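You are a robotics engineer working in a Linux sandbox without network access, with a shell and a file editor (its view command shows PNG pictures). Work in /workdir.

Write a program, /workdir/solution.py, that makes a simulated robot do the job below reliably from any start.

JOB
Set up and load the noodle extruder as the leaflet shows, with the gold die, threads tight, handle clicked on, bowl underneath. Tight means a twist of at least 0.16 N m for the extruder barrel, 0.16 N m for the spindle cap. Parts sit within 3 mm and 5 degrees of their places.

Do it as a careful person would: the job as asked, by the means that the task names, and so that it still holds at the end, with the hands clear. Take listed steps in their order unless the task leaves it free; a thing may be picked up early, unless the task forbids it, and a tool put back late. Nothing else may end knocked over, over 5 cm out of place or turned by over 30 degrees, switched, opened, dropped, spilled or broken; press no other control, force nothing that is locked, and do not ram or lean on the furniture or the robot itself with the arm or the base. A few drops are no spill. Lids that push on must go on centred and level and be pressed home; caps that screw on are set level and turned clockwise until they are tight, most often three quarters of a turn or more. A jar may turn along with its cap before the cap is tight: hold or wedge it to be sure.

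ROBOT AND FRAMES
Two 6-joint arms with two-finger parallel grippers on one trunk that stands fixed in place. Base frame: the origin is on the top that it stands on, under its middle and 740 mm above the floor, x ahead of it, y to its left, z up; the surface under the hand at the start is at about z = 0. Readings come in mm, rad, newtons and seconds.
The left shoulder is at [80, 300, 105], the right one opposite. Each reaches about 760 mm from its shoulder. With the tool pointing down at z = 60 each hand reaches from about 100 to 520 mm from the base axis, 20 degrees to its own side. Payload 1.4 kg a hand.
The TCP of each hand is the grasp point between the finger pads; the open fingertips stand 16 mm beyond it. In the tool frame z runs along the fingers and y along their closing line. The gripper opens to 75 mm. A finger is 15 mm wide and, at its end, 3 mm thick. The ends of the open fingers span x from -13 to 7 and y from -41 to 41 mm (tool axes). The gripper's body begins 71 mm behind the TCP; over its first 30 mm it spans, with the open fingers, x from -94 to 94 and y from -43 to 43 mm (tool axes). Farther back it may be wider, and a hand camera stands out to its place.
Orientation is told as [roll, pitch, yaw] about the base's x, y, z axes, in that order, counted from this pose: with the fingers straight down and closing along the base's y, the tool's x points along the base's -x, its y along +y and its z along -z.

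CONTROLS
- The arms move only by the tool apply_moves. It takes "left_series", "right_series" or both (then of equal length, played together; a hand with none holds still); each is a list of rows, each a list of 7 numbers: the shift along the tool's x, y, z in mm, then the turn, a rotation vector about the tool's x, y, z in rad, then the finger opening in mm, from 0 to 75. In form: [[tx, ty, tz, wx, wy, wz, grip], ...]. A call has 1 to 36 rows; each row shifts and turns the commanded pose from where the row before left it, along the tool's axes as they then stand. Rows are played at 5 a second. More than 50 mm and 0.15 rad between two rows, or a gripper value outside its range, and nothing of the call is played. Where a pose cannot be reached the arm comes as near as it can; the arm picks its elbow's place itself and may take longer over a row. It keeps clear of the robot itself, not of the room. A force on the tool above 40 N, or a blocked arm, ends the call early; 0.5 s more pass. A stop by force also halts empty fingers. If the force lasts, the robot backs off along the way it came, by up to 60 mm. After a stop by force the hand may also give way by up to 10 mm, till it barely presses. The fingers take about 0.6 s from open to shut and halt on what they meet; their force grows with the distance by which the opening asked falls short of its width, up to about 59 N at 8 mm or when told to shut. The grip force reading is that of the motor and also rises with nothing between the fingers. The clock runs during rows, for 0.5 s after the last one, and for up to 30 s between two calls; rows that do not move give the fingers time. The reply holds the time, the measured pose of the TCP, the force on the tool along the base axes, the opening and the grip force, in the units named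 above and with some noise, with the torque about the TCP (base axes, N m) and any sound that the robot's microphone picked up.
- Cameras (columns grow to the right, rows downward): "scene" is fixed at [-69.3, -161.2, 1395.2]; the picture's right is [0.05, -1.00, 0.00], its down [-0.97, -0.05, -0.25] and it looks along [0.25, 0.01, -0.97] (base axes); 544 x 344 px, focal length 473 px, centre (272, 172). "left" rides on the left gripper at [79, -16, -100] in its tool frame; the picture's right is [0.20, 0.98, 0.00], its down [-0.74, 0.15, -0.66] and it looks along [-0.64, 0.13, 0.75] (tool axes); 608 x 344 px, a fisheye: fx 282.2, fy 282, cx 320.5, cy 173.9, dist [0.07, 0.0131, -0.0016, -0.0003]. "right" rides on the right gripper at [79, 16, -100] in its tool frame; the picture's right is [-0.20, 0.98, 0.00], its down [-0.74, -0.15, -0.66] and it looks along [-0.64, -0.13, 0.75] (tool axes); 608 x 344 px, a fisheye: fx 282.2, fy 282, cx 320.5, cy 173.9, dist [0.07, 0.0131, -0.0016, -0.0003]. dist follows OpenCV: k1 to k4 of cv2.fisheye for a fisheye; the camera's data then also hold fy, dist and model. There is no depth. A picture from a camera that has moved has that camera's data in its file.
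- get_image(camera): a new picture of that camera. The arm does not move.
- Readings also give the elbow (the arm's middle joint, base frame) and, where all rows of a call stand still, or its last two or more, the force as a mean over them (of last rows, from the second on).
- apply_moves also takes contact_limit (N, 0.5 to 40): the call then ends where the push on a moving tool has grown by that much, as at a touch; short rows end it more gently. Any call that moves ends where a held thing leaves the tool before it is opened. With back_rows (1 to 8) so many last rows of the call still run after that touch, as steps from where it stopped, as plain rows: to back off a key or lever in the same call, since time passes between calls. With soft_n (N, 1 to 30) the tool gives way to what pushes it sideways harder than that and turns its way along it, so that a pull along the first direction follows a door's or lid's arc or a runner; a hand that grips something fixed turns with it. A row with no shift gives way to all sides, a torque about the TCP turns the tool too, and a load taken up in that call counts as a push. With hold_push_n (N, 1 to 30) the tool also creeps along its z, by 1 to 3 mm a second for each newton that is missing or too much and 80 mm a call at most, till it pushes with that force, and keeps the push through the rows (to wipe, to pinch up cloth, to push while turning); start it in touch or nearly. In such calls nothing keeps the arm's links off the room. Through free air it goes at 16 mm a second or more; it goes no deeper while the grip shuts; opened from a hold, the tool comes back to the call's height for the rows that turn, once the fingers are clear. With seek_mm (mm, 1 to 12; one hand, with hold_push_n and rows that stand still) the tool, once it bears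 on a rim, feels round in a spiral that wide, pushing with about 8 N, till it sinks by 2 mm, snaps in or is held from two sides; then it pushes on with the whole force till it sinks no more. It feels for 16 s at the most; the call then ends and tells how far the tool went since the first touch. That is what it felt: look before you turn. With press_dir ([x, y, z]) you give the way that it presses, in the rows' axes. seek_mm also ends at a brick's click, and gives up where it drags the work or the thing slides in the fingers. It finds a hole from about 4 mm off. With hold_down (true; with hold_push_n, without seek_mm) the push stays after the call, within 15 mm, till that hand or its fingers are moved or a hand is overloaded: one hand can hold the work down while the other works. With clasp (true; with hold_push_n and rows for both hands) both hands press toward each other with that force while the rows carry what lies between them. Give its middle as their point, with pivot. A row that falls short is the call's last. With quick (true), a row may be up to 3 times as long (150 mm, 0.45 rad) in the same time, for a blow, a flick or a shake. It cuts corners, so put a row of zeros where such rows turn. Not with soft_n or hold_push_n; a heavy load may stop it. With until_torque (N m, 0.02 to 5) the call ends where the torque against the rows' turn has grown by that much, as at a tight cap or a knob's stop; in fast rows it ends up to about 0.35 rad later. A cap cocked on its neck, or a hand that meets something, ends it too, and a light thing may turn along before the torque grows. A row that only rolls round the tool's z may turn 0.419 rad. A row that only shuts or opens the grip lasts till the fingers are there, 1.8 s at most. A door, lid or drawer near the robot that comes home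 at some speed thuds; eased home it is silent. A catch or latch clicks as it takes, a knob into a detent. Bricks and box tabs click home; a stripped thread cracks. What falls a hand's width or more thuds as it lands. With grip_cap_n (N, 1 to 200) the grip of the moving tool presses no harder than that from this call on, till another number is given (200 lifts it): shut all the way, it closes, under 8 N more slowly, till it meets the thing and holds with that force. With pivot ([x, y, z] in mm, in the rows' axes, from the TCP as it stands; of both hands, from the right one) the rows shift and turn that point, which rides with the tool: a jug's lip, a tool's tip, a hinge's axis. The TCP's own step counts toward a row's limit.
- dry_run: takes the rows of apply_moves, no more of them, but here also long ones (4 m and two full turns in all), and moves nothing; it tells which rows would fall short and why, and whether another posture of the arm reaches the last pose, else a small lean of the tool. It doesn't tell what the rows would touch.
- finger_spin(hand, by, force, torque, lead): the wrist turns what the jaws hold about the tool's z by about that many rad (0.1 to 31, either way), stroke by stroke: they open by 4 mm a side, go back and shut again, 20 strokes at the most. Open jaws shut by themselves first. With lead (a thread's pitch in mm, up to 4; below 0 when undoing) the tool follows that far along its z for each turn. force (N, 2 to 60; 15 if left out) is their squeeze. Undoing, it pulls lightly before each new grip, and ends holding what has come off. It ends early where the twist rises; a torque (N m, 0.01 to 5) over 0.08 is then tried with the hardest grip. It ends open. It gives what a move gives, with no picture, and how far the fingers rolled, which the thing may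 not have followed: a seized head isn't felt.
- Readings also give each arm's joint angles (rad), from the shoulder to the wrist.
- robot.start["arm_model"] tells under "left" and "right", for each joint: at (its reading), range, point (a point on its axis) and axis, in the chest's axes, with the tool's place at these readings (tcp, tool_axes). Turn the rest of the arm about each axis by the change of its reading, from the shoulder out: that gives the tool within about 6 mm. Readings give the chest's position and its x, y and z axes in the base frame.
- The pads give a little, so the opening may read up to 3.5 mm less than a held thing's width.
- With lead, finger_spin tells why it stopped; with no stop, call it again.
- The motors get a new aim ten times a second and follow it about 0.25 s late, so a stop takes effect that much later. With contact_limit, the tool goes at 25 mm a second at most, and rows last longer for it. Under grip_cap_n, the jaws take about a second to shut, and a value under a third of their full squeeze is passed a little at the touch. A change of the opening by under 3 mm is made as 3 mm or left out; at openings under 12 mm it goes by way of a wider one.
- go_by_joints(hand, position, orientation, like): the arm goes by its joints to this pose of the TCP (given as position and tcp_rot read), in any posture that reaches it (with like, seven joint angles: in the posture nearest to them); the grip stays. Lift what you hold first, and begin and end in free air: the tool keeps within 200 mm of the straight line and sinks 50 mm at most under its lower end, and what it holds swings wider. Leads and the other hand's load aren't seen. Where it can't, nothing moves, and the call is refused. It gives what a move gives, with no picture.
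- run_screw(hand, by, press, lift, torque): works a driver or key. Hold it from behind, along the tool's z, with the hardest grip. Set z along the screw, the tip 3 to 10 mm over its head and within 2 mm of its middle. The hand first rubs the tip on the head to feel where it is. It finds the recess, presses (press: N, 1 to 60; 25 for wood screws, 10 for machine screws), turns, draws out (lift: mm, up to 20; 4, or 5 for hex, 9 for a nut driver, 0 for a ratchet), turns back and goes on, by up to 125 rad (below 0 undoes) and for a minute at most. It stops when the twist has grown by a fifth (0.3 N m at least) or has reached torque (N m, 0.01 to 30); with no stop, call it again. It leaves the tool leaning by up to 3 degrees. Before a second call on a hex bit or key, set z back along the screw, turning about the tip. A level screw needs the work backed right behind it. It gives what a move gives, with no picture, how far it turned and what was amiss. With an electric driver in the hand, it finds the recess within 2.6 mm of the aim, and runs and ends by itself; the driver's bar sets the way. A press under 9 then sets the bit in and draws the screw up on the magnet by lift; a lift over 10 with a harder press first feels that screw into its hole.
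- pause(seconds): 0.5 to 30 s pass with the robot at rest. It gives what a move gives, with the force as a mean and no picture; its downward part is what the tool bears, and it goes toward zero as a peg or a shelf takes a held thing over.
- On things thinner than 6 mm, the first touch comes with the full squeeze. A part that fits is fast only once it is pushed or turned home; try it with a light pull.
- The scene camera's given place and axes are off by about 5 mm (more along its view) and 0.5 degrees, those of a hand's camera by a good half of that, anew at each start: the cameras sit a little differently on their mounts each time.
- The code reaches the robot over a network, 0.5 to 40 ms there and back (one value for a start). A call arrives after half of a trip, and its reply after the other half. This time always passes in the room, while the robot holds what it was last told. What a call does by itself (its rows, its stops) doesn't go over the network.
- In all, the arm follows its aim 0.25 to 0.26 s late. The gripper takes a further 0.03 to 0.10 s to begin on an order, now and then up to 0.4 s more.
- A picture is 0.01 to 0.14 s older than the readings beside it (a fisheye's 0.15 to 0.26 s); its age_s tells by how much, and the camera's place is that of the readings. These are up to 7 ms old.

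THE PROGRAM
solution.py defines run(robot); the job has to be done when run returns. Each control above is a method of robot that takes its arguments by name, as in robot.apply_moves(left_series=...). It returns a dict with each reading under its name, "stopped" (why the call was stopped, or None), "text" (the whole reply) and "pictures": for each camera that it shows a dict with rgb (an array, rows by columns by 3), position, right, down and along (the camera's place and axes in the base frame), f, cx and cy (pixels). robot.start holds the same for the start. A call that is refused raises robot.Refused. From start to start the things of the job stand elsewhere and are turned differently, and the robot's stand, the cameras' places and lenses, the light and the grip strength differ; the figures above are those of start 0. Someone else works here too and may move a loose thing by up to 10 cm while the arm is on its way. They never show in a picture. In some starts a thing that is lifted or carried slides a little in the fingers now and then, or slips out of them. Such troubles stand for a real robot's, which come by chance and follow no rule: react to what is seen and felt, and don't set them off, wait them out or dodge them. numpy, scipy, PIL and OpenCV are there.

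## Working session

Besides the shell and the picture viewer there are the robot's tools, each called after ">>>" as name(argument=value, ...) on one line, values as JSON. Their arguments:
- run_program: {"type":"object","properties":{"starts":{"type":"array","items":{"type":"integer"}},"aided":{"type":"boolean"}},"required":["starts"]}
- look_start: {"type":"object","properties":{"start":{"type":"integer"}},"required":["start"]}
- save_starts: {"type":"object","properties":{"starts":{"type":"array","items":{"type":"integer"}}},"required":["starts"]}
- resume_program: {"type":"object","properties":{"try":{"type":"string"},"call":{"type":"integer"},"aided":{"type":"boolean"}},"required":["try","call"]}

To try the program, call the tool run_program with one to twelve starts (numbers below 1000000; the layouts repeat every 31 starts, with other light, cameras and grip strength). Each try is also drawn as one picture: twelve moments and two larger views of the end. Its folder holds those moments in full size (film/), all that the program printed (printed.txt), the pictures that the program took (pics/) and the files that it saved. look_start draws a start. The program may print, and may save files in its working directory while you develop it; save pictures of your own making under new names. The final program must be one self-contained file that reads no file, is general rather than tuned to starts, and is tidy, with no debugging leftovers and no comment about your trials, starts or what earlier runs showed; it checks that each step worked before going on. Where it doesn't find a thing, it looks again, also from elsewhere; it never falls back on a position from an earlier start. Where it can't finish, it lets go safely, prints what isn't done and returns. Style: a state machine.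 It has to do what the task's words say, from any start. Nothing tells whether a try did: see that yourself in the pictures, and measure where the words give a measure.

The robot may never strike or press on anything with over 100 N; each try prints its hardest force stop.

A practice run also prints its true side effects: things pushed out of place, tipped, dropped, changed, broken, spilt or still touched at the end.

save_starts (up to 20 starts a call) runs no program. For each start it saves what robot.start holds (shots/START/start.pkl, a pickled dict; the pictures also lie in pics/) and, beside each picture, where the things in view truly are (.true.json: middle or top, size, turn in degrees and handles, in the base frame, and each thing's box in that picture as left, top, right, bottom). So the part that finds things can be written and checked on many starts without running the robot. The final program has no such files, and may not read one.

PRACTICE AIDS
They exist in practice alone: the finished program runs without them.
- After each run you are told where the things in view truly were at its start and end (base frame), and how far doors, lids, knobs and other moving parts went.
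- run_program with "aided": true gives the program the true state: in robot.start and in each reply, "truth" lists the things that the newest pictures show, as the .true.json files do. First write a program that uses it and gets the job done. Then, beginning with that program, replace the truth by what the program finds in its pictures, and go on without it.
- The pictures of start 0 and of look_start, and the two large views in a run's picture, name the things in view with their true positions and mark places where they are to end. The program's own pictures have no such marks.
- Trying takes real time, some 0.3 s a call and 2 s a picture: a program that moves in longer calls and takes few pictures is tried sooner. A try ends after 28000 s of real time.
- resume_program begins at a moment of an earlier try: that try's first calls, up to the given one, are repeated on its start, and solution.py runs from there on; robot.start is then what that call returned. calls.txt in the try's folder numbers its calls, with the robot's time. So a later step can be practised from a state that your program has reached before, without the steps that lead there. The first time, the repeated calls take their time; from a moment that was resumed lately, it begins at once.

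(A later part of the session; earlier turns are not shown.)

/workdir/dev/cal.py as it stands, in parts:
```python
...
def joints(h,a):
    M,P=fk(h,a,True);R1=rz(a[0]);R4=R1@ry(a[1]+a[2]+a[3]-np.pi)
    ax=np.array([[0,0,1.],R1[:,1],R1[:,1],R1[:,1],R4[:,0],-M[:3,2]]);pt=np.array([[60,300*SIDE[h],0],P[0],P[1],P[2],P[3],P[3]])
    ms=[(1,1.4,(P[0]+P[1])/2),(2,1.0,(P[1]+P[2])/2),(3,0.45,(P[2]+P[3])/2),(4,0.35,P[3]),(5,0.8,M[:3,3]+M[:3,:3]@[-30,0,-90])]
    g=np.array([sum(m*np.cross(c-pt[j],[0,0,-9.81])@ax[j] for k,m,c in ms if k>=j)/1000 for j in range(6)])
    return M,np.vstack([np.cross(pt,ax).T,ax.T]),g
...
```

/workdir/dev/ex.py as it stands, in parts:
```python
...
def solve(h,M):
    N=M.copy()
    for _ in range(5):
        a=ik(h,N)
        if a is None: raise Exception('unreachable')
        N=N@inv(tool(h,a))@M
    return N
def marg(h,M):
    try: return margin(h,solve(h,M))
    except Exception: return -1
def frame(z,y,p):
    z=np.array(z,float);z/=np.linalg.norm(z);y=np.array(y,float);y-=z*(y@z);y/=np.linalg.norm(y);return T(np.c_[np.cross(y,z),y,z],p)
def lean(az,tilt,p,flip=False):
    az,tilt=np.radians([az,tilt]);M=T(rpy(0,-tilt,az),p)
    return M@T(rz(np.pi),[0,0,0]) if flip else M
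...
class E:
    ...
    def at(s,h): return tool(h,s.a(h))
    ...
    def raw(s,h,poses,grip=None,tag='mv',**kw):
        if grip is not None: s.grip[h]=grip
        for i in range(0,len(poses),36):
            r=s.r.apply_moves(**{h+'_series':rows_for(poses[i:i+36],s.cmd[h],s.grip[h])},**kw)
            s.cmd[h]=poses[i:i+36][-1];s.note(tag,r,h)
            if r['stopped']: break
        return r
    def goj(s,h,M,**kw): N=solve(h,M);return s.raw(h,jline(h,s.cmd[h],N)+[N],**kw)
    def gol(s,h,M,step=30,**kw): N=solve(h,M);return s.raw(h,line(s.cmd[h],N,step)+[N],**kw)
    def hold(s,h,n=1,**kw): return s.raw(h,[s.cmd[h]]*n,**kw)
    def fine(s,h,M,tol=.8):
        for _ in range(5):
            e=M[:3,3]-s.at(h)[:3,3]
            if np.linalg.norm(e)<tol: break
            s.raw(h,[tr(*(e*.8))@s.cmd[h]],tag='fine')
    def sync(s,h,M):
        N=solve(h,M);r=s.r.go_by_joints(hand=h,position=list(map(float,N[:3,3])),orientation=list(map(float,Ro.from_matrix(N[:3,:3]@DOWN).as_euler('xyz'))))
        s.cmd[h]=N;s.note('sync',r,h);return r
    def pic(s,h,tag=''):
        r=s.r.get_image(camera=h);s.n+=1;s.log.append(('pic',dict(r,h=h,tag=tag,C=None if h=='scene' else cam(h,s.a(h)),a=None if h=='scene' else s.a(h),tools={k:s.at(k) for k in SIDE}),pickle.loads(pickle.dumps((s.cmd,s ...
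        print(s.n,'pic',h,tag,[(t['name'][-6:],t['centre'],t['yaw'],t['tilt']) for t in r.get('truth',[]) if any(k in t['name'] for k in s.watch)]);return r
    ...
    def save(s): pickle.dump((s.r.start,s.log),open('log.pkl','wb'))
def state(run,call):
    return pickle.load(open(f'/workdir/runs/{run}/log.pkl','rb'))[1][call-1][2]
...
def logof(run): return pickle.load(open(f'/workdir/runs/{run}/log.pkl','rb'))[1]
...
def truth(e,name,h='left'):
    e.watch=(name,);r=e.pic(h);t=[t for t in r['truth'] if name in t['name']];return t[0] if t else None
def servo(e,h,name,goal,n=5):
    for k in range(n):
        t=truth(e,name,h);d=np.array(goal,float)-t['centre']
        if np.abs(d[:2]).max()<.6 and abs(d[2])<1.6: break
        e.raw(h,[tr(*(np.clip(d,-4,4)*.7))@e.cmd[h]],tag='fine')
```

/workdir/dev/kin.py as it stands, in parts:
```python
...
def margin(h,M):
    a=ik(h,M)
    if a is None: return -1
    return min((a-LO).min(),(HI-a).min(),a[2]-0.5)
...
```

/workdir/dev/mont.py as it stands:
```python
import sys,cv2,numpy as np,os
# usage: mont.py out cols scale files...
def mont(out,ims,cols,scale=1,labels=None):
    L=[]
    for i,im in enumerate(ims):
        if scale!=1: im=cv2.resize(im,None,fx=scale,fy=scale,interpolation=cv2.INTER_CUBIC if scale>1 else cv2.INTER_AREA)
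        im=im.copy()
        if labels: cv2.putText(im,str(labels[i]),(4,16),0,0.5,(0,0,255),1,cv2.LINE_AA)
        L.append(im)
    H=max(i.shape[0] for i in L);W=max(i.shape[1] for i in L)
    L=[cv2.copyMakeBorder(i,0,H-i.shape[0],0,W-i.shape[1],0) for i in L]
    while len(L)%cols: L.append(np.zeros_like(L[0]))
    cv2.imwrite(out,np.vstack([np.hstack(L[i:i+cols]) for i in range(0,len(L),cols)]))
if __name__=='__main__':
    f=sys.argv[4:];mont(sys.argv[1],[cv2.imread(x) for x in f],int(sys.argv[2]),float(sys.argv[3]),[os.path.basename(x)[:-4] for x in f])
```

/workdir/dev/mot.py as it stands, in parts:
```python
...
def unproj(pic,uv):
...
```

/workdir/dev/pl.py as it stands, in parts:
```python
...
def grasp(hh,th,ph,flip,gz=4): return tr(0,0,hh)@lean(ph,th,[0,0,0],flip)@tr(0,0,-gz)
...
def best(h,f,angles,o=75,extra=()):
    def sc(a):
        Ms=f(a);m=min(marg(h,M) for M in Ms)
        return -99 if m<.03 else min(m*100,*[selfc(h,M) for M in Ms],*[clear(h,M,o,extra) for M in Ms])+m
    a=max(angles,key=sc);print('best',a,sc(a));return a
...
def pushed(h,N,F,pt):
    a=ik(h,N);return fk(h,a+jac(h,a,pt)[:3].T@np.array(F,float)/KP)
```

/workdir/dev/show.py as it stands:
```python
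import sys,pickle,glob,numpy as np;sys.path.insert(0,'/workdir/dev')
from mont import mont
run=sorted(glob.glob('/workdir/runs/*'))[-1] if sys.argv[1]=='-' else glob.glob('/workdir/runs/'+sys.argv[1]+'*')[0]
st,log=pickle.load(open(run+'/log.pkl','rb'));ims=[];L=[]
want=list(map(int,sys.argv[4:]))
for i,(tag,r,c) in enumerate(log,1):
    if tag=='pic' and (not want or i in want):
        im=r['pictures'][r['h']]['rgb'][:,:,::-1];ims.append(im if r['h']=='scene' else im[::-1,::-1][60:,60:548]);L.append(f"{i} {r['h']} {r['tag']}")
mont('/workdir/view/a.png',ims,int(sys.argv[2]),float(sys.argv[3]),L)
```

```bash
cd /workdir; tail -1 runs/023_start0/calls.txt; cat > solution.py <<'EOF'
import sys;sys.path.insert(0,'/workdir/dev')
from pl import *
def run(robot):
    e=E(robot,state('023_start0',60))
    try:
        L,R='left','right';rad=np.radians;ring=np.array([305.2,-34.3,0])
        e.gol(L,e.at(L)@tr(0,0,-100));e.goj(L,lean(0,40,[330,260,220]))
        e.watch=('handle',);g=grasp(13,40,0,0,8);D=tr(300,-351,8);G=D@g
        e.goj(R,G@tr(0,0,-50),grip=50);e.pic(R,'pre');e.gol(R,G,step=15);e.fine(R,G,w=(1,1,1),tol=1.2,pt=(0,0,8))
        e.hold(R,1,grip=0,grip_cap_n=50);e.pic(R,'gripped');g=inv(D)@e.at(R)
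        e.gol(R,tr(0,0,100)@G);e.pic(R,'lifted');P=lambda z:T(rz(0),ring+[0,0,z])@g
        print([marg(R,P(z)) for z in (225,245,265)])
        e.goj(R,tr(0,-130,0)@P(262));e.gol(R,P(258));e.fine(R,P(250),pt=inv(g)[:3,3]);servo(e,R,'handle',[305.2,-34.2,255]);e.pic(R,'over')
    finally: e.save()
EOF
```

```text
432 434.5 s apply_moves
```

>>> resume_program(try="023_start0", call=432, aided=true)

```text
start 0: the program ran to its end; ended at 454 s after 21 calls; force stops 0; side effects: nx handle is still touched; picture: runs/024_start0/film.png
truly, at the start (base frame, mm): noodle extruder stand middle [300.0, -34.0, 47.0], turned -91.0 degrees; round hole die middle [439.0, 204.0, 11.0], turned -8.0 degrees; buckwheat dough roll middle [247.0, -182.0, 39.0], turned -46.0 degrees; extruder piston middle [346.0, -182.0, 20.0], turned -38.0 degrees; blue noodle bowl middle [382.0, -480.0, 23.0], turned 95.0 degrees; extruder barrel middle [355.0, 121.0, 36.0], turned 123.0 degrees; spindle cap middle [241.0, 127.0, 24.0], turned 49.0 degrees; spindle handle middle [300.0, -351.0, 19.0], turned -90.0 degrees; extruder parts board middle [309.0, 247.0, 4.0], turned -95.0 degrees; slotted die middle [311.0, 376.0, 19.0], turned -95.0 degrees; dough board middle [300.0, -345.0, 4.0], turned -90.0 degrees; noodle extruder leaflet middle [593.0, -61.0, 133.0], turned -82.0 degrees; purple towel middle [641.0, -490.0, 23.0], its own corners [[645.0, -409.0, 3.0], [530.0, -507.0, 9.0], [741.0, -549.0, 3.0], [609.0, -416.0, 48.0]], 27% lying open
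truly, at the end (base frame, mm): noodle extruder stand middle [300.0, -34.0, 47.0], turned -91.0 degrees; blue noodle bowl middle [382.0, -480.0, 23.0], turned 95.0 degrees; extruder barrel middle [305.0, -34.0, 120.0], turned 162.0 degrees; spindle cap middle [305.0, -34.0, 193.0], turned 88.0 degrees; spindle handle middle [305.0, -34.0, 255.0], turned -90.0 degrees; extruder parts board middle [309.0, 247.0, 4.0], turned -95.0 degrees; slotted die middle [311.0, 376.0, 19.0], turned -95.0 degrees; noodle extruder leaflet middle [593.0, -61.0, 133.0], turned -82.0 degrees; dough board middle [300.0, -345.0, 4.0], turned -90.0 degrees
```

```bash
cd /workdir; cat $(ls -d runs/*|tail -1)/out.txt | cut -c1-200; python3 dev/show.py - 3 .8
```

```text
1 mv l t436 at [319.4  14.4 240.6] e [-6.2 -8.9 -8.2] [-0.3 -0.3  0. ] F [-6.4  3.  -7.2] T [-0.03, -0.02, 0.0] w 75.0 0.0  left hand out of reach, approached as far as the arm can: row 4 (row 4: join
2 mv l t440 at [326.1 250.5 214.2] e [-3.9 -9.8 -5.7] [-0.6  0.  -0.1] F [-1.1  0.5 -1.4] T [-0.01, -0.01, -0.01] w 75.0 0.0  
3 mv r t441 at [ 270.4 -347.7   84.3] e [ 7.8  3.3 18.9] [ 0.3  1.4 -0.2] F [2.  0.1 2.5] T [-0.03, 0.11, -0.01] w 53.6 0.0  right hand out of reach, approached as far as the arm can: row 4 (row 4: th
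4 pic right pre [('handle', [300.0, -351.0, 19.0], -90.0, 0)]
5 mv r t443 at [ 303.4 -346.7   44.4] e [ 9.   4.  17.4] [ 0.3  1.2 -0.1] F [-1.4  0.2  1.9] T [0.03, 0.05, 0.0] w 50.4 0.1  
6 fine r t443 at [ 296.1 -351.4   28.4] e [ 7.5  3.2 14.9] [ 0.2  1.7 -0.2] F [3.5 0.1 2.2] T [0.05, 0.12, -0.09] w 50.4 0.0  
7 fine r t444 at [ 295.2 -350.8   28. ] e [ 8.   3.  15.6] [ 0.2  1.6 -0. ] F [5.2 0.1 0.4] T [0.01, -0.02, -0.06] w 50.4 0.2  
8 mv r t446 at [ 295.  -350.9   27.7] e [ 8.1  2.9 15.9] [0.  1.3 0.1] F [0.7 0.6 0. ] T [-0.01, 0.01, -0.01] w 23.0 46.4  
9 pic right gripped [('handle', [300.0, -350.0, 19.0], -90.0, 0)]
10 mv r t447 at [ 303.5 -348.3  139.5] e [ 8.6  2.6 12.6] [ 0.2  1.5 -0. ] F [-1.4  0.8 -0.5] T [0.03, 0.04, -0.01] w 23.0 46.1  
11 pic right lifted [('handle', [309.0, -348.0, 130.0], -90.0, 1)]
[np.float64(0.20560860449025764), np.float64(0.1087812783947526), np.float64(-0.0009040227292516079)]
12 mv r t449 at [ 309.  -164.   297.6] e [ 9.1  0.1 16.3] [0.3 1.7 0. ] F [-1.1 -0.4 -1.3] T [-0.02, 0.04, 0.02] w 23.0 46.4  
13 mv r t451 at [311.8 -59.5 293.1] e [ 11.3 -24.5  15.3] [0.5 1.4 0.1] F [1.8 1.5 2.8] T [0.02, 0.03, 0.07] w 23.0 46.5  right hand out of reach, approached as far as the arm can: row 5 (row 5: joint
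14 fine r t451 at [302.1 -37.6 275.2] e [ 10.9 -23.7  15.7] [0.7 1.6 0.3] F [-0.8 -2.9 -2.7] T [-0.04, 0.07, 0.05] w 23.0 45.9  
15 fine r t452 at [301.8 -34.9 270.5] e [ 11.7 -23.5  15.9] [0.5 1.4 0.3] F [-1.7 -5.5 -5.8] T [0.04, 0.02, 0.07] w 23.2 46.8  
16 fine r t453 at [301.  -34.8 269.3] e [ 12.8 -23.9  15.5] [0.4 1.5 0.2] F [0.9 0.3 1.6] T [-0.01, 0.04, 0.02] w 23.0 46.8  
17 fine r t454 at [300.4 -33.5 269.2] e [ 12.4 -23.2  14.7] [0.3 1.5 0.2] F [2.9 3.8 4.7] T [-0.02, 0.13, -0.01] w 23.0 47.1  
18 pic right  [('handle', [307.0, -33.0, 260.0], -90.0, 1)]
19 fine r t454 at [298.9 -33.1 264.4] e [ 12.2 -22.5  12.4] [0.  1.7 0.3] F [4.9 5.2 6.3] T [-0.11, 0.07, 0.05] w 23.0 46.3  
20 pic right  [('handle', [305.0, -34.0, 255.0], -90.0, 1)]
21 pic right over [('handle', [305.0, -34.0, 255.0], -90.0, 1)]
```

View /workdir/view/a.png

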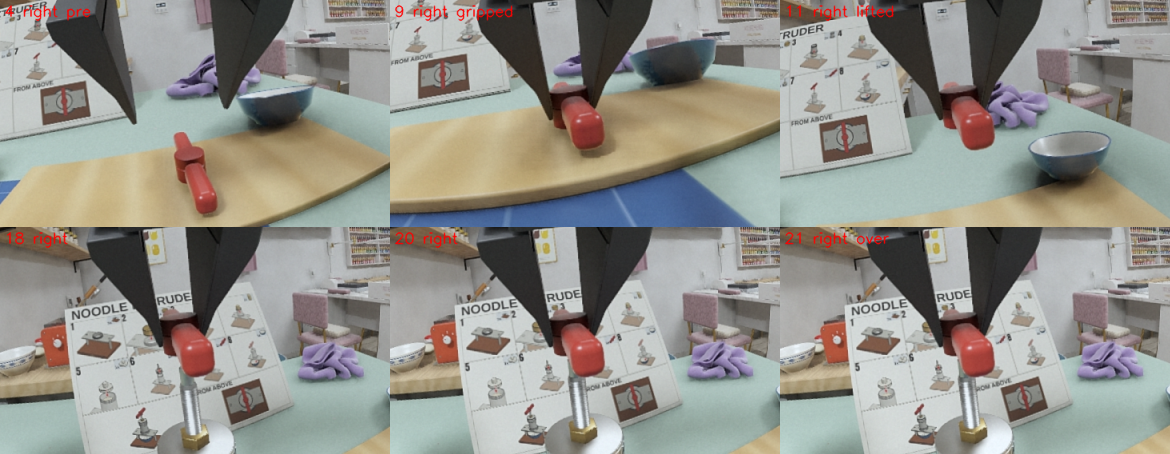

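```bash
cd /workdir; cat > solution.py <<'EOF'
import sys;sys.path.insert(0,'/workdir/dev')
from pl import *
def run(robot):
    e=E(robot,state('024_start0',21))
    try:
        L,R='left','right';rad=np.radians;ring=np.array([305.2,-34.3,0])
        e.sync(R,e.at(R));servo(e,R,'handle',[305.2,-34.2,253]);C=e.cmd[R];pt=tf(inv(e.at(R)),ring+[0,0,242])
        for k in range(1,6): e.raw(R,[tr(0,0,-3*k)@C]);truth(e,'handle',R)
        C=e.cmd[R]
        for F in range(3,28,3): e.raw(R,[pushed(R,C,[0,0,-F+d],pt) for d in (2,1,0)]);truth(e,'handle',R)
    finally: e.save()
EOF
```

```text
(no output)
```

>>> resume_program(try="024_start0", call=453, aided=true)

```text
start 0: the program ran to its end; ended at 471 s after 32 calls; force stops 0; side effects: nx handle is still touched; picture: runs/025_start0/film.png
truly, at the start (base frame, mm): noodle extruder stand middle [300.0, -34.0, 47.0], turned -91.0 degrees; round hole die middle [439.0, 204.0, 11.0], turned -8.0 degrees; buckwheat dough roll middle [247.0, -182.0, 39.0], turned -46.0 degrees; extruder piston middle [346.0, -182.0, 20.0], turned -38.0 degrees; blue noodle bowl middle [382.0, -480.0, 23.0], turned 95.0 degrees; extruder barrel middle [355.0, 121.0, 36.0], turned 123.0 degrees; spindle cap middle [241.0, 127.0, 24.0], turned 49.0 degrees; spindle handle middle [300.0, -351.0, 19.0], turned -90.0 degrees; extruder parts board middle [309.0, 247.0, 4.0], turned -95.0 degrees; slotted die middle [311.0, 376.0, 19.0], turned -95.0 degrees; dough board middle [300.0, -345.0, 4.0], turned -90.0 degrees; noodle extruder leaflet middle [593.0, -61.0, 133.0], turned -82.0 degrees; purple towel middle [641.0, -490.0, 23.0], its own corners [[645.0, -409.0, 3.0], [530.0, -507.0, 9.0], [741.0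, -549.0, 3.0], [609.0, -416.0, 48.0]], 27% lying open
truly, at the end (base frame, mm): noodle extruder stand middle [300.0, -34.0, 47.0], turned -91.0 degrees; blue noodle bowl middle [382.0, -480.0, 23.0], turned 95.0 degrees; extruder barrel middle [305.0, -34.0, 120.0], turned 162.0 degrees; spindle cap middle [305.0, -34.0, 193.0], turned 88.0 degrees; spindle handle middle [305.0, -34.0, 238.0], turned -90.0 degrees; extruder parts board middle [309.0, 247.0, 4.0], turned -95.0 degrees; slotted die middle [311.0, 376.0, 19.0], turned -95.0 degrees; noodle extruder leaflet middle [593.0, -61.0, 133.0], turned -82.0 degrees; dough board middle [300.0, -345.0, 4.0], turned -90.0 degrees
```

```bash
cd /workdir; cat $(ls -d runs/*|tail -1)/out.txt | cut -c1-200
```

```text
1 sync r t455 at [298.7 -34.8 262.9] e [-0.3 -1.2 -1.1] [-0.2  0.2 -0. ] F [-0.3 -2.6 -2.7] T [0.05, -0.03, -0.01] w 23.0 46.0  
2 pic right  [('handle', [304.0, -35.0, 254.0], -90.0, 1)]
3 fine r t456 at [299.7 -34.5 263.3] e [ 0.4 -1.2 -0.1] [-0.2  0.1 -0.2] F [0.5 1.7 2.9] T [-0.02, 0.04, -0.08] w 23.0 47.0  
4 pic right  [('handle', [305.0, -34.0, 254.0], -90.0, 1)]
5 mv r t457 at [299.1 -33.  261.2] e [-0.2 -0.   0.8] [-0.2  0.1 -0. ] F [-0.2 -0.3  0.5] T [-0.01, 0.03, 0.07] w 23.0 46.9  
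6 pic right  [('handle', [305.0, -33.0, 252.0], -90.0, 1)]
7 mv r t458 at [298.8 -33.4 257.9] e [-0.5 -0.4  0.4] [-0.3  0.1  0. ] F [0.5 2.7 2.5] T [-0.05, 0.01, -0.02] w 23.0 46.6  
8 pic right  [('handle', [305.0, -34.0, 249.0], -90.0, 1)]
9 mv r t458 at [298.9 -33.3 253.3] e [-0.5 -0.  -1.1] [-0.6  0.4  0.1] F [3.1 3.9 4. ] T [-0.09, 0.07, 0.04] w 23.0 45.6  
10 pic right  [('handle', [305.0, -33.0, 244.0], -90.0, 2)]
11 mv r t459 at [299.  -33.3 249.8] e [-0.3 -0.4 -0.9] [-0.7  0.4  0. ] F [1.2 2.4 2.4] T [-0.06, 0.01, 0.03] w 23.0 46.6  
12 pic right  [('handle', [305.0, -33.0, 241.0], -90.0, 2)]
13 mv r t460 at [299.2 -33.3 248.4] e [-0.3 -0.4  0.3] [-0.4  0.2  0. ] F [0.6 2.2 2.7] T [-0.04, 0.02, 0.02] w 23.0 46.2  
14 pic right  [('handle', [305.0, -33.0, 240.0], -90.0, 1)]
15 mv r t461 at [298.9 -33.4 247.8] e [4.1 1.3 9.4] [ 1.3 -2.  -0.4] F [0.6 1.8 3.7] T [-0.03, -0.02, -0.01] w 23.0 46.5  
16 pic right  [('handle', [305.0, -33.0, 240.0], -90.0, 1)]
17 mv r t462 at [298.9 -34.  247.7] e [ 8.8  2.9 18. ] [ 2.7 -4.  -0.8] F [-0.9  0.6  5.6] T [0.01, -0.05, -0.05] w 23.0 46.2  
18 pic right  [('handle', [305.0, -33.0, 240.0], -90.0, 1)]
19 mv r t463 at [298.6 -33.2 247.4] e [12.5  5.5 26.1] [ 4.3 -6.1 -0.9] F [0.3 0.6 9.3] T [0.05, -0.03, -0.03] w 23.0 46.7  
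20 pic right  [('handle', [305.0, -33.0, 239.0], -90.0, 1)]
21 mv r t464 at [298.4 -33.6 246.2] e [17.5  7.6 34. ] [ 5.8 -8.2 -1.1] F [ 1.1  0.8 11.4] T [0.05, -0.1, -0.02] w 23.0 46.4  
22 pic right  [('handle', [305.0, -33.0, 239.0], -90.0, 1)]
23 mv r t466 at [298.  -34.2 245.2] e [21.9  9.7 40.8] [  7.  -10.2  -1.3] F [-0.7 -1.  13.9] T [0.04, -0.16, 0.05] w 23.0 46.3  heard: snap
24 pic right  [('handle', [305.0, -34.0, 238.0], -90.0, 1)]
25 mv r t467 at [297.8 -35.2 244.9] e [27.2 11.1 47.8] [  8.4 -12.2  -1.4] F [-0.3 -1.3 14.5] T [0.16, -0.29, -0.06] w 23.0 46.3  
26 pic right  [('handle', [305.0, -34.0, 238.0], -90.0, 1)]
27 mv r t468 at [297.7 -35.4 244. ] e [32.4 14.3 54.3] [  9.6 -14.3  -1.6] F [-2.3 -3.6 15.6] T [0.38, -0.4, 0.08] w 23.0 46.1  
28 pic right  [('handle', [305.0, -34.0, 238.0], -90.0, 1)]
29 mv r t469 at [297.8 -35.2 239.5] e [38.2 17.4 56. ] [ 10.5 -16.1  -1.5] F [-0.8 -3.4 17.4] T [0.14, -0.43, -0.05] w 23.0 46.2  
30 pic right  [('handle', [305.0, -34.0, 238.0], -90.0, 1)]
31 mv r t470 at [297.5 -35.3 238.9] e [43.6 20.5 61.8] [ 12.2 -18.3  -1.6] F [-1.2 -3.  21. ] T [0.15, -0.4, -0.04] w 23.0 46.4  
32 pic right  [('handle', [305.0, -34.0, 238.0], -90.0, 0)]
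```

```bash
cd /workdir; cat > solution.py <<'EOF'
import sys;sys.path.insert(0,'/workdir/dev')
from pl import *
def run(robot):
    e=E(robot,state('025_start0',24))
    try:
        L,R='left','right';rad=np.radians;ring=np.array([305.2,-34.3,0])
        A=e.at(R);pt=tf(inv(A),ring+[0,0,242]);C=solve(R,A)
        e.raw(R,[pushed(R,C,[0,0,-F],pt) for F in (12,9,6,3,0)]);e.hold(R,1,grip=50);e.gol(R,tr(0,-40,0)@lean(0,55,A[:3,3]+[0,0,25]));e.gol(R,lean(0,55,[300,-200,270]));truth(e,'handle',R)
        e.watch=('bowl',);B=T(rv([.1,.15,0]),[379,-478,4.8])
        gg=lambda az,s:T(rz(rad(az)),[0,0,0])@tr(-47.5,0,30)@lean(0,25,[0,0,0])@T(rz(s*np.pi/2),[0,0,-8])
        for s in (1,-1): print(s,[(az,round(marg(R,B@gg(az,s)),2),round(marg(R,tr(305,-34,15)@gg(az,s)),2)) for az in range(-90,91,30)])
        s=1 if marg(R,tr(305,-34,15)@gg(0,1))>marg(R,tr(305,-34,15)@gg(0,-1)) else -1
        az=best(R,lambda a:[B@gg(a,s),B@gg(a,s)@tr(0,0,-50)],range(-90,91,10),30);G=B@gg(az,s)
        e.goj(R,G@tr(0,0,-50),grip=30);e.pic(R,'pre');e.gol(R,G,step=15);e.fine(R,G,w=(1,1,1),tol=1.2,pt=(0,0,8));e.pic(R,'at')
        e.hold(R,1,grip=0,grip_cap_n=40);e.pic(R,'gripped');g=gg(0,s)
        e.gol(R,tr(0,0,60)@G);e.pic(R,'lifted');P=lambda x,z:tr(305+x,-34.3,z)@g
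        e.goj(R,tr(0,-200,0)@P(-20,80));e.pic(R,'level');e.gol(R,P(-75,60));e.pic(R,'front')
    finally: e.save()
EOF
```

```text
(no output)
```

>>> resume_program(try="025_start0", call=477, aided=true)

```text
start 0: the program ran to its end; ended at 486 s after 18 calls; force stops 0; side effects: nx bowl is still touched; picture: runs/026_start0/film.png
truly, at the start (base frame, mm): noodle extruder stand middle [300.0, -34.0, 47.0], turned -91.0 degrees; round hole die middle [439.0, 204.0, 11.0], turned -8.0 degrees; buckwheat dough roll middle [247.0, -182.0, 39.0], turned -46.0 degrees; extruder piston middle [346.0, -182.0, 20.0], turned -38.0 degrees; blue noodle bowl middle [382.0, -480.0, 23.0], turned 95.0 degrees; extruder barrel middle [355.0, 121.0, 36.0], turned 123.0 degrees; spindle cap middle [241.0, 127.0, 24.0], turned 49.0 degrees; spindle handle middle [300.0, -351.0, 19.0], turned -90.0 degrees; extruder parts board middle [309.0, 247.0, 4.0], turned -95.0 degrees; slotted die middle [311.0, 376.0, 19.0], turned -95.0 degrees; dough board middle [300.0, -345.0, 4.0], turned -90.0 degrees; noodle extruder leaflet middle [593.0, -61.0, 133.0], turned -82.0 degrees; purple towel middle [641.0, -490.0, 23.0], its own corners [[645.0, -409.0, 3.0], [530.0, -507.0, 9.0], [741.0, -549.0, 3.0], [609.0, -416.0, 48.0]], 27% lying open
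truly, at the end (base frame, mm): noodle extruder stand middle [300.0, -34.0, 47.0], turned -91.0 degrees; blue noodle bowl middle [229.0, -41.0, 81.0], turned 128.0 degrees; extruder barrel middle [305.0, -34.0, 120.0], turned 162.0 degrees; spindle cap middle [305.0, -34.0, 193.0], turned 88.0 degrees; spindle handle middle [305.0, -34.0, 239.0], turned -90.0 degrees; extruder parts board middle [309.0, 247.0, 4.0], turned -95.0 degrees; slotted die middle [311.0, 376.0, 19.0], turned -95.0 degrees; dough board middle [300.0, -345.0, 4.0], turned -90.0 degrees; noodle extruder leaflet middle [593.0, -61.0, 133.0], turned -82.0 degrees
```

```bash
cd /workdir; cat $(ls -d runs/*|tail -1)/out.txt | sed 's/np.float64//g' | cut -c1-260; python3 dev/show.py - 3 .8
```

```text
1 mv r t467 at [299.1 -33.9 247.3] e [0.9 0.5 2. ] [ 0.4 -0.5 -0.2] F [-0.2 -2.2 -1.4] T [0.11, -0.07, 0.08] w 23.0 46.2  
2 mv r t468 at [299.3 -33.6 246.8] e [1.3 0.7 1.8] [ 0.2 -0.4 -0.1] F [-1.  -2.3 -2.1] T [0.03, -0.05, 0.02] w 50.0 0.2  
3 mv r t470 at [297.9 -64.5 268.4] e [ 0.2  9.7 -1.8] [1.8 0.7 0.9] F [-0.5  2.8  0.7] T [0.16, 0.01, 0.01] w 50.0 0.0  
4 mv r t471 at [ 298.5 -198.3  270.7] e [-1.7  2.   0.6] [-0.3  0.1 -0.1] F [-0.4  1.7  1.3] T [-0.05, 0.03, -0.02] w 50.0 0.1  
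5 pic right  [('handle', [305.0, -34.0, 239.0], -90.0, 0)]
1 [(-90, (-0.78), (-0.17)), (-60, (-0.06), (-0.45)), (-30, (0.65), (-1.0)), (0, (0.66), (-0.46)), (30, (0.36), (0.3)), (60, (-0.06), (0.79)), (90, -1, (0.74))]
-1 [(-90, (0.33), -1), (-60, (0.64), (-0.04)), (-30, (0.62), (0.35)), (0, (-0.09), (0.71)), (30, (-0.82), (0.82)), (60, (-0.72), (0.29)), (90, (-0.23), (-0.47))]
best -30 23.367971768132758
6 mv r t475 at [ 329.5 -450.9  103.3] e [-0.6 -0.1  4.2] [-0.4 -0.3 -0.1] F [0.8 0.7 0.5] T [-0.02, 0.05, -0.06] w 30.0 0.1  
7 pic right pre [('e bowl', [382.0, -480.0, 23.0], 95.0, 11)]
8 mv r t477 at [ 341.1 -456.9   54.3] e [-0.3 -0.1  3.4] [-0.4 -0.2 -0. ] F [0.6 0.4 1.4] T [-0.03, 0.05, -0.03] w 30.0 0.0  
9 fine r t478 at [ 340.8 -457.1   51.1] e [-0.8 -0.4  3.1] [-0.5 -0.  -0.2] F [0.1 1.2 0.2] T [-0.02, -0.01, -0.03] w 30.0 0.0  
10 pic right at [('e bowl', [382.0, -480.0, 23.0], 95.0, 11)]
11 mv r t480 at [ 340.3 -456.7   48.7] e [-0.8  0.1  1.1] [0.2 0.1 0.2] F [-0.1  1.   0.7] T [-0.01, 0.03, -0.01] w 3.6 35.7  
12 pic right gripped [('e bowl', [383.0, -476.0, 26.0], 100.0, 4)]
13 mv r t481 at [ 338.4 -456.2  103.1] e [-2.9  0.9 -7.3] [0.9 1.4 0.2] F [ 0.  -0.1 -2.5] T [-0.03, 0.03, -0.01] w 3.6 35.9  
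14 pic right lifted [('e bowl', [380.0, -476.0, 79.0], 100.0, 5)]
15 mv r t483 at [ 233.  -232.2  114.4] e [-1.2  2.4 -2.7] [0.3 1.1 0.2] F [ 1.9 -0.8 -0.3] T [0.05, 0.05, 0.06] w 3.6 36.2  
16 pic right level [('e bowl', [283.0, -229.0, 99.0], 129.0, 8)]
17 mv r t486 at [178.7 -41.3  94. ] e [-0.5 -6.8 -2.9] [-0.7  0.2 -0.3] F [ 0.2 -4.7 -2.4] T [-0.08, -0.02, 0.02] w 3.6 35.7  
18 pic right front [('e bowl', [229.0, -41.0, 81.0], 128.0, 10)]
```

View /workdir/view/a.png

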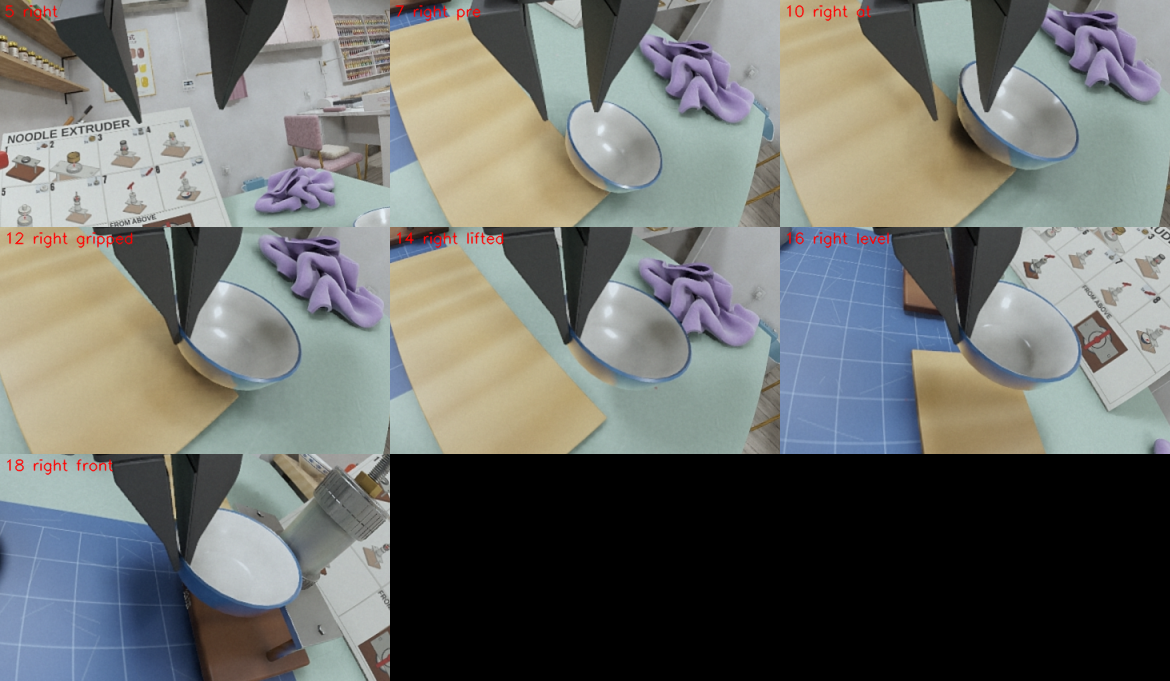

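```bash
mkdir -p /workdir/src; cd /workdir/src; cat > 00_head.py <<'EOF'
"""Sets up and loads the noodle extruder in the order of its leaflet.

The hand cameras survey the table, which also calibrates the arms. Parts are
found and measured by fitting edge models to the pictures. A state machine then
takes each part through finding, picking, placing, fastening and checking.

Lengths are in mm, angles in rad, forces in N. A pose is a 4 x 4 matrix; most
functions also take whole stacks of them.
"""
import itertools
from dataclasses import dataclass, field

import cv2
import numpy as np
from scipy import ndimage, sparse
from scipy.sparse.csgraph import connected_components, dijkstra
from scipy.spatial import ConvexHull, cKDTree
from scipy.spatial.transform import Rotation

DEG = np.pi / 180
X, Y, Z = np.eye(3)


class Setback(Exception):
    """A move or a check did not come out as planned."""
EOF
cat > 10_geometry.py <<'EOF'
# ------------------------------------------------------------------ geometry

def norm(v):
    return np.sqrt((v * v).sum(-1))


def unit(v):
    return v / (norm(v)[..., None] + 1e-12)


def skew(v):
    s = np.zeros(v.shape + (3,))
    s[..., 2, 1], s[..., 0, 2], s[..., 1, 0] = v[..., 0], v[..., 1], v[..., 2]
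    return s - np.swapaxes(s, -1, -2)


def shift(v):
    v = np.asarray(v, float)
    pose = np.zeros(v.shape[:-1] + (4, 4)) + np.eye(4)
    pose[..., :3, 3] = v
    return pose


def turn(axis, angle):
    """The rotation about a unit axis through the origin."""
    angle, k = np.asarray(angle, float)[..., None, None], skew(axis)
    matrix = np.sin(angle) * k + (1 - np.cos(angle)) * (k @ k)
    pose = np.zeros(matrix.shape[:-2] + (4, 4)) + np.eye(4)
    pose[..., :3, :3] += matrix
    return pose


def spin(vector):
    return turn(unit(vector), norm(vector))


def rotvec(pose):
    return Rotation.from_matrix(pose[..., :3, :3]).as_rotvec()


def inverse(pose):
    return np.linalg.inv(pose)


def apply(pose, points):
    return np.asarray(points, float) @ np.swapaxes(pose[..., :3, :3], -1, -2) + (
        pose[..., None, :3, 3] if pose.ndim > 2 else pose[:3, 3])


def about(point, pose):
    """The same rotation, about an axis through the point."""
    return shift(point) @ pose @ shift(-np.asarray(point))


def between(a, b):
    """The shortest rotation that takes direction a to direction b."""
    axis = np.cross(a, b)
    return turn(unit(axis) if norm(axis) > 1e-9 else X, np.arctan2(norm(axis), a @ b))


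def line(a, b, step):
    """Poses along the straight way from a to b, without a."""
    twist, way = rotvec(inverse(a) @ b), b[:3, 3] - a[:3, 3]
    count = int(np.ceil(max(norm(way), 300 * norm(twist), 1e-3) / step))
    t = np.arange(1, count + 1)[:, None] / count
    return shift(t * way) @ a @ spin(t * twist)


def tilt_of(pose):
    return np.arccos(np.clip(pose[..., 2, 2], -1, 1))


def heading_of(vector):
    return np.arctan2(vector[..., 1], vector[..., 0])


def segment_distance(points, a, b):
    way = b - a
    t = np.clip(((points - a) * way).sum(-1) / (way * way).sum(-1), 0, 1)
    return norm(points - a - t[..., None] * way)
EOF
cat > 20_shapes.py <<'EOF'
# -------------------------------------------------------------------- shapes

class Lathe:
    """A solid of revolution about z, from its profile of (radius, height)."""

    def __init__(self, profile, rims=(), at=(0, 0, 0), outline=True):
        self.profile, self.at = np.array(profile, float), np.array(at, float)
        self.rims, self.outline = rims, outline

    def edges(self, eye, step):
        """Points and directions along the rims and the outline seen from eye."""
        eye, points, along = eye - self.at, [np.zeros((0, 3))], [np.zeros((0, 3))]
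        for r, z in self.profile[list(self.rims)]:
            a = np.linspace(0, 2 * np.pi, max(10, int(6.28 * r / step)), endpoint=False)
            points.append(np.c_[r * np.cos(a), r * np.sin(a), z + 0 * a])
            along.append(np.c_[-np.sin(a), np.cos(a), 0 * a])
        for (r0, z0), (r1, z1) in zip(self.profile, self.profile[1:]):
            if z1 <= z0 or not self.outline:
                continue
            cosine = (r0 - (r1 - r0) * (z0 - eye[2]) / (z1 - z0)) / (norm(eye[:2]) + 1e-9)
            count = int(np.hypot(r1 - r0, z1 - z0) / step + 0.5)
            if abs(cosine) >= 1 or not count:
                continue
            t = (np.arange(count)[:, None] + 0.5) / count
            for a in heading_of(eye) + np.arccos(cosine) * np.array([1, -1]):
                radial = np.array([np.cos(a), np.sin(a), 0])
                way = (r1 - r0) * radial + (z1 - z0) * Z
                points.append(r0 * radial + z0 * Z + t * way)
                along.append(np.tile(unit(way), (count, 1)))
        return np.vstack(points) + self.at, np.vstack(along)

    def hides(self, eye, points):
        """Which of the points this solid hides from the eye."""
        d, e = points - eye, eye - self.at
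        (r0, z0), (r1, z1) = self.profile[:-1].T[..., None], self.profile[1:].T[..., None]
        far, flat = 1 - 1.5 / norm(d), z0 == z1
        with np.errstate(all="ignore"):
            t = (z0 - e[2]) / d[:, 2]
            r = np.hypot(e[0] + t * d[:, 0], e[1] + t * d[:, 1])
            hit = flat & (t > 0) & (t < far) & ((r - r0) * (r - r1) < 0)
            slope = (r1 - r0) / (z1 - z0)
            r = r0 + slope * (e[2] - z0)
            a = d[:, 0] ** 2 + d[:, 1] ** 2 - (slope * d[:, 2]) ** 2
            b = d[:, :2] @ e[:2] - r * slope * d[:, 2]
            root = np.sqrt(b * b - a * (e[:2] @ e[:2] - r * r))
            for t in ((-b - root) / a, (root - b) / a):
                z = e[2] + t * d[:, 2]
                hit |= (t > 0) & (t < far - 0.02) & ((z - z0) * (z - z1) < 0)
        return hit.any(0)

    def distance(self, points):
        """Signed distance to the cylinder around the solid."""
        p, (r, z) = points - self.at, self.profile.T
        out = np.hypot(p[..., 0], p[..., 1]) - r.max()
        up = np.abs(p[..., 2] - (z.max() + z.min()) / 2) - np.ptp(z) / 2
        return np.hypot(np.maximum(out, 0), np.maximum(up, 0)) + np.minimum(np.maximum(out, up), 0)


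class Convex:
    """The convex hull of some points, grown by a margin."""

    def __init__(self, corners, margin=0.0):
        self.corners = np.array(corners, float)
        self.planes = np.unique(ConvexHull(self.corners).equations.round(6), axis=0)
        self.planes[:, 3] -= margin

    def hides(self, eye, points):
        rate = (points - eye) @ self.planes[:, :3].T + 1e-12
        t = -(self.planes[:, :3] @ eye + self.planes[:, 3]) / rate
        enter = np.where(rate < 0, t, 0).max(1)
        return np.maximum(enter, 0) < np.where(rate > 0, t, 1).min(1).clip(max=1)


class Box(Convex):
    def __init__(self, low, high, drawn=True):
        super().__init__(list(itertools.product(*zip(low, high))), -0.1)
        self.low, self.high, self.drawn = np.array(low, float), np.array(high, float), drawn

    def edges(self, eye, step):
        points, along = [np.zeros((0, 3))], [np.zeros((0, 3))]
        for axis, size in enumerate(self.high - self.low):
            if self.drawn and size > 30:
                run = np.arange(step / 2, size, step)[:, None] * np.eye(3)[axis]
                starts = self.corners[self.corners[:, axis] == self.low[axis]]
                points.append((starts[:, None] + run).reshape(-1, 3))
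                along.append(np.tile(np.eye(3)[axis], (len(points[-1]), 1)))
        return np.vstack(points), np.vstack(along)

    def distance(self, points):
        out = np.abs(points - (self.low + self.high) / 2) - (self.high - self.low) / 2
        return norm(np.maximum(out, 0)) + np.minimum(out.max(-1), 0)
EOF
cat > 30_kinematics.py <<'EOF'
# ---------------------------------------------------------------- kinematics

SIDES = {"left": 1.0, "right": -1.0}
DOWN = turn(Y, np.pi)
TOOL = DOWN @ shift([44, 0, 166.3])
LOWEST = np.array([-2.58, -1.536, 0.5, -1.536, -1.536, -2.059])
HIGHEST = np.array([2.58, 2.059, 3.054, 1.536, 1.536, 2.059])
STIFFNESS = np.array([80, 80, 80, 10, 10, 10.0])  # N m / rad
JOINT_AXES = np.array([Z, Y, Y, Y, X, Z])


def link_frames(side, q):
    """The frames of the six joints and of the tool, stacked along axis -3."""
    offsets = [[60, 300 * side, 105], [20, 0, 0], [0, 0, 264], [245, 0, 60], [0, 0, -74], [0, 0, 0]]
    steps = shift(offsets) @ turn(JOINT_AXES, q - np.array([0, 0, 90, 90, 0, 0]) * DEG)
    frames = list(itertools.accumulate(np.moveaxis(steps, -3, 0), np.matmul))
    return np.stack(frames + [frames[-1] @ TOOL], -3)


def forward(side, q):
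    return link_frames(side, q)[..., -1, :, :]


def backward(side, pose):
    """The joint angles for a tool pose; NaN where it is too far away."""
    hand = pose @ inverse(TOOL)
    wrist = hand[..., :3, 3] - [60, 300 * side, 105]
    yaw = heading_of(wrist)
    local = turn(Z, -yaw) @ hand
    pitch = np.arctan2(local[..., 0, 2], local[..., 2, 2])
    sway = -np.arcsin(np.clip(local[..., 1, 2], -1, 1))
    roll = np.arctan2(local[..., 1, 0], local[..., 1, 1])
    out = norm(wrist[..., :2]) - 20 + 74 * np.sin(pitch)
    up = wrist[..., 2] + 74 * np.cos(pitch)
    forearm = np.hypot(245, 60)
    with np.errstate(invalid="ignore"):
        bend = np.arccos((out ** 2 + up ** 2 - 264 ** 2 - forearm ** 2) / (2 * 264 * forearm))
    lift = np.arctan2(out, up) - np.arctan2(forearm * np.sin(bend), 264 + forearm * np.cos(bend))
    elbow = bend + np.arctan2(60, 245)
    return np.stack([yaw, lift, elbow, pitch + np.pi - lift - elbow, sway, roll], -1)


def joint_room(q):
    """How far the joints are from their nearest limit."""
    return np.nan_to_num(np.minimum(q - LOWEST, HIGHEST - q).min(-1), nan=-1)


def joint_axes(frames):
    """Directions of the joints' axes, and a point on each."""
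    return (frames[..., :6, :3, :3] @ JOINT_AXES[..., None])[..., 0], frames[..., :6, :3, 3]


def joint_torques(frames, point, force):
    """The torques (N m) that a force at a point puts on the joints."""
    axes, origins = joint_axes(frames)
    return (np.cross(point[..., None, :] - origins, np.asarray(force)[..., None, :]) * axes).sum(-1) / 1000


def gravity_torques(frames):
    origins = np.moveaxis(frames[..., :3, 3], -2, 0)
    hand = origins[6] + frames[..., 6, :3, :3] @ np.array([-30, 0, -90])
    masses = [(1.4, (origins[1] + origins[2]) / 2), (1.0, (origins[2] + origins[3]) / 2),
              (0.45, (origins[3] + origins[4]) / 2), (0.35, origins[4]), (0.8, hand)]
    return sum(joint_torques(frames, centre, -9.81 * mass * Z) * (np.arange(6) <= link)
               for link, (mass, centre) in enumerate(masses, 1))


def camera_mount(side):
    """The hand camera's nominal pose in the tool frame."""
    right, along = np.array([0.2025 * side, 0.9793, 0]), np.array([-0.643, 0.1335 * side, 0.7541])
    mount = shift([79, -16 * side, -100.2])
    mount[:3, :3] = Rotation.from_matrix(np.c_[right, np.cross(along, right), along]).as_matrix()
    return mount


def hand_balls(side, opening):
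    """Balls (x, y, z, radius) in the tool frame that cover the gripper."""
    finger = np.array([(4, 1.5, 14, 2), (-3, 1.5, 14, 2), (3, 2.5, 7, 3), (-8, 2.5, 7, 3), (2, 3, 0, 4),
                       (-14, 3, 0, 4), (1, 4, -8, 5), (-20, 4, -8, 5), (0, 6, -17, 7), (-28, 5, -17, 6),
                       (-1, 8, -27, 8), (-37, 7, -27, 7), (-4, 11, -38, 11), (-30, 11, -40, 11),
                       (-55, 11, -46, 11), (-85, 12, -55, 13), (-5, 12, -54, 13)]) + [0, opening / 2, 0, 0]
    body = [(x, y, -82, 15) for x in (-82, -44, -6) for y in (-30, 0, 30)]
    body += [(-44, 0, z, 31) for z in (-105, -135, -165)]
    body += [(88, -18 * side, -110, 22), (45, -9 * side, -120, 14), (10, 0, -122, 14)]
    return np.vstack([finger, finger * [1, -1, 1, 1], body])


def hand_solids(opening, margin):
    """Convex pieces in the tool frame that hide things from the hand's camera."""
    tip = [(6.6, 0, 16), (6.6, 2.8, 16), (-4, 0, 16), (-4, 2.8, 16)]
    waist = [(6.6, 0, -11), (6.6, 7.3, -11), (-28, 0, -11), (-28, 7.3, -11)]
    root = [(6.6, 0, -48), (6.6, 23, -48), (-60, 0, -48), (-60, 23, -48)]
    slide = [(x, y, z) for x in (6.6, -97) for y in (0, 24) for z in (-48, -72)]
    pieces = [np.array(piece) + [0, opening / 2, 0] for piece in (tip + waist, waist + root, slide)]
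    body = list(itertools.product((-94, 12), (-43, 43), (-101, -69)))
    return [Convex(piece * [1, s, 1], margin) for piece in pieces for s in (1, -1)] + [Convex(body, margin)]
EOF
cat > ../build.py <<'EOF'
import glob,sys
parts=[open(f).read().strip('\n') for f in sorted(glob.glob('/workdir/src/[0-9]*.py'))]
text='\n\n\n'.join(parts)+'\n'
open('/workdir/dev/lib.py','w').write(text)
if len(sys.argv)>1: open('/workdir/solution.py','w').write(text)
EOF
cd ..; python3 build.py; cat > dev/t1.py <<'EOF'
import sys;sys.path.insert(0,'/workdir/dev')
import lib as L,pl,pickle,numpy as np,cv2
from mont import mont
rng=np.random.default_rng(0);q=rng.uniform(L.LOWEST,L.HIGHEST,(5,6));q[:,1]=abs(q[:,1])*.5;q[:,2]=q[:,2]*.5+.3
print(np.abs(L.forward(1,q)[0]-pl.fk('left',q[0])).max(),np.abs(L.backward(1,L.forward(1,q))-q).max(1),L.gravity_torques(L.link_frames(1,q))[0],pl.joints('left',q[0])[2],np.abs(L.camera_mount(-1)-pl.CAM['right']).max())
ims=[]
for run,n,h,o in (('026_start0',5,'right',50),('026_start0',14,'right',3.6),('019_start0',4,'left',75),('019_start0',12,'left',56.8)):
    r=pl.logof(run)[n-1][1];p=r['pictures'][h];C=pl.mount(h);u,v=np.meshgrid(np.arange(608),np.arange(344));d=pl.unproj(p,np.c_[u.ravel(),v.ravel()])
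    P=pl.tf(C,d*500);m=np.any([s.hides(C[:3,3],P) for s in L.hand_solids(o,0)],0).reshape(344,608).astype(np.uint8)
    im=cv2.convertScaleAbs(p['rgb'][:,:,::-1],alpha=1.3,beta=20);im[cv2.dilate(m,np.ones((3,3)))>m]=(0,0,255);ims.append(im)
mont('/workdir/view/a.png',ims,2)
EOF
python3 dev/t1.py
```

```text
1.1102230246251565e-16 [6.283 0.    0.    6.283 0.   ] [ 0.     4.693  2.306 -0.819  0.354  0.071] [ 0.     4.693  2.306 -0.819  0.354  0.071] 0.0004876255170710442
```

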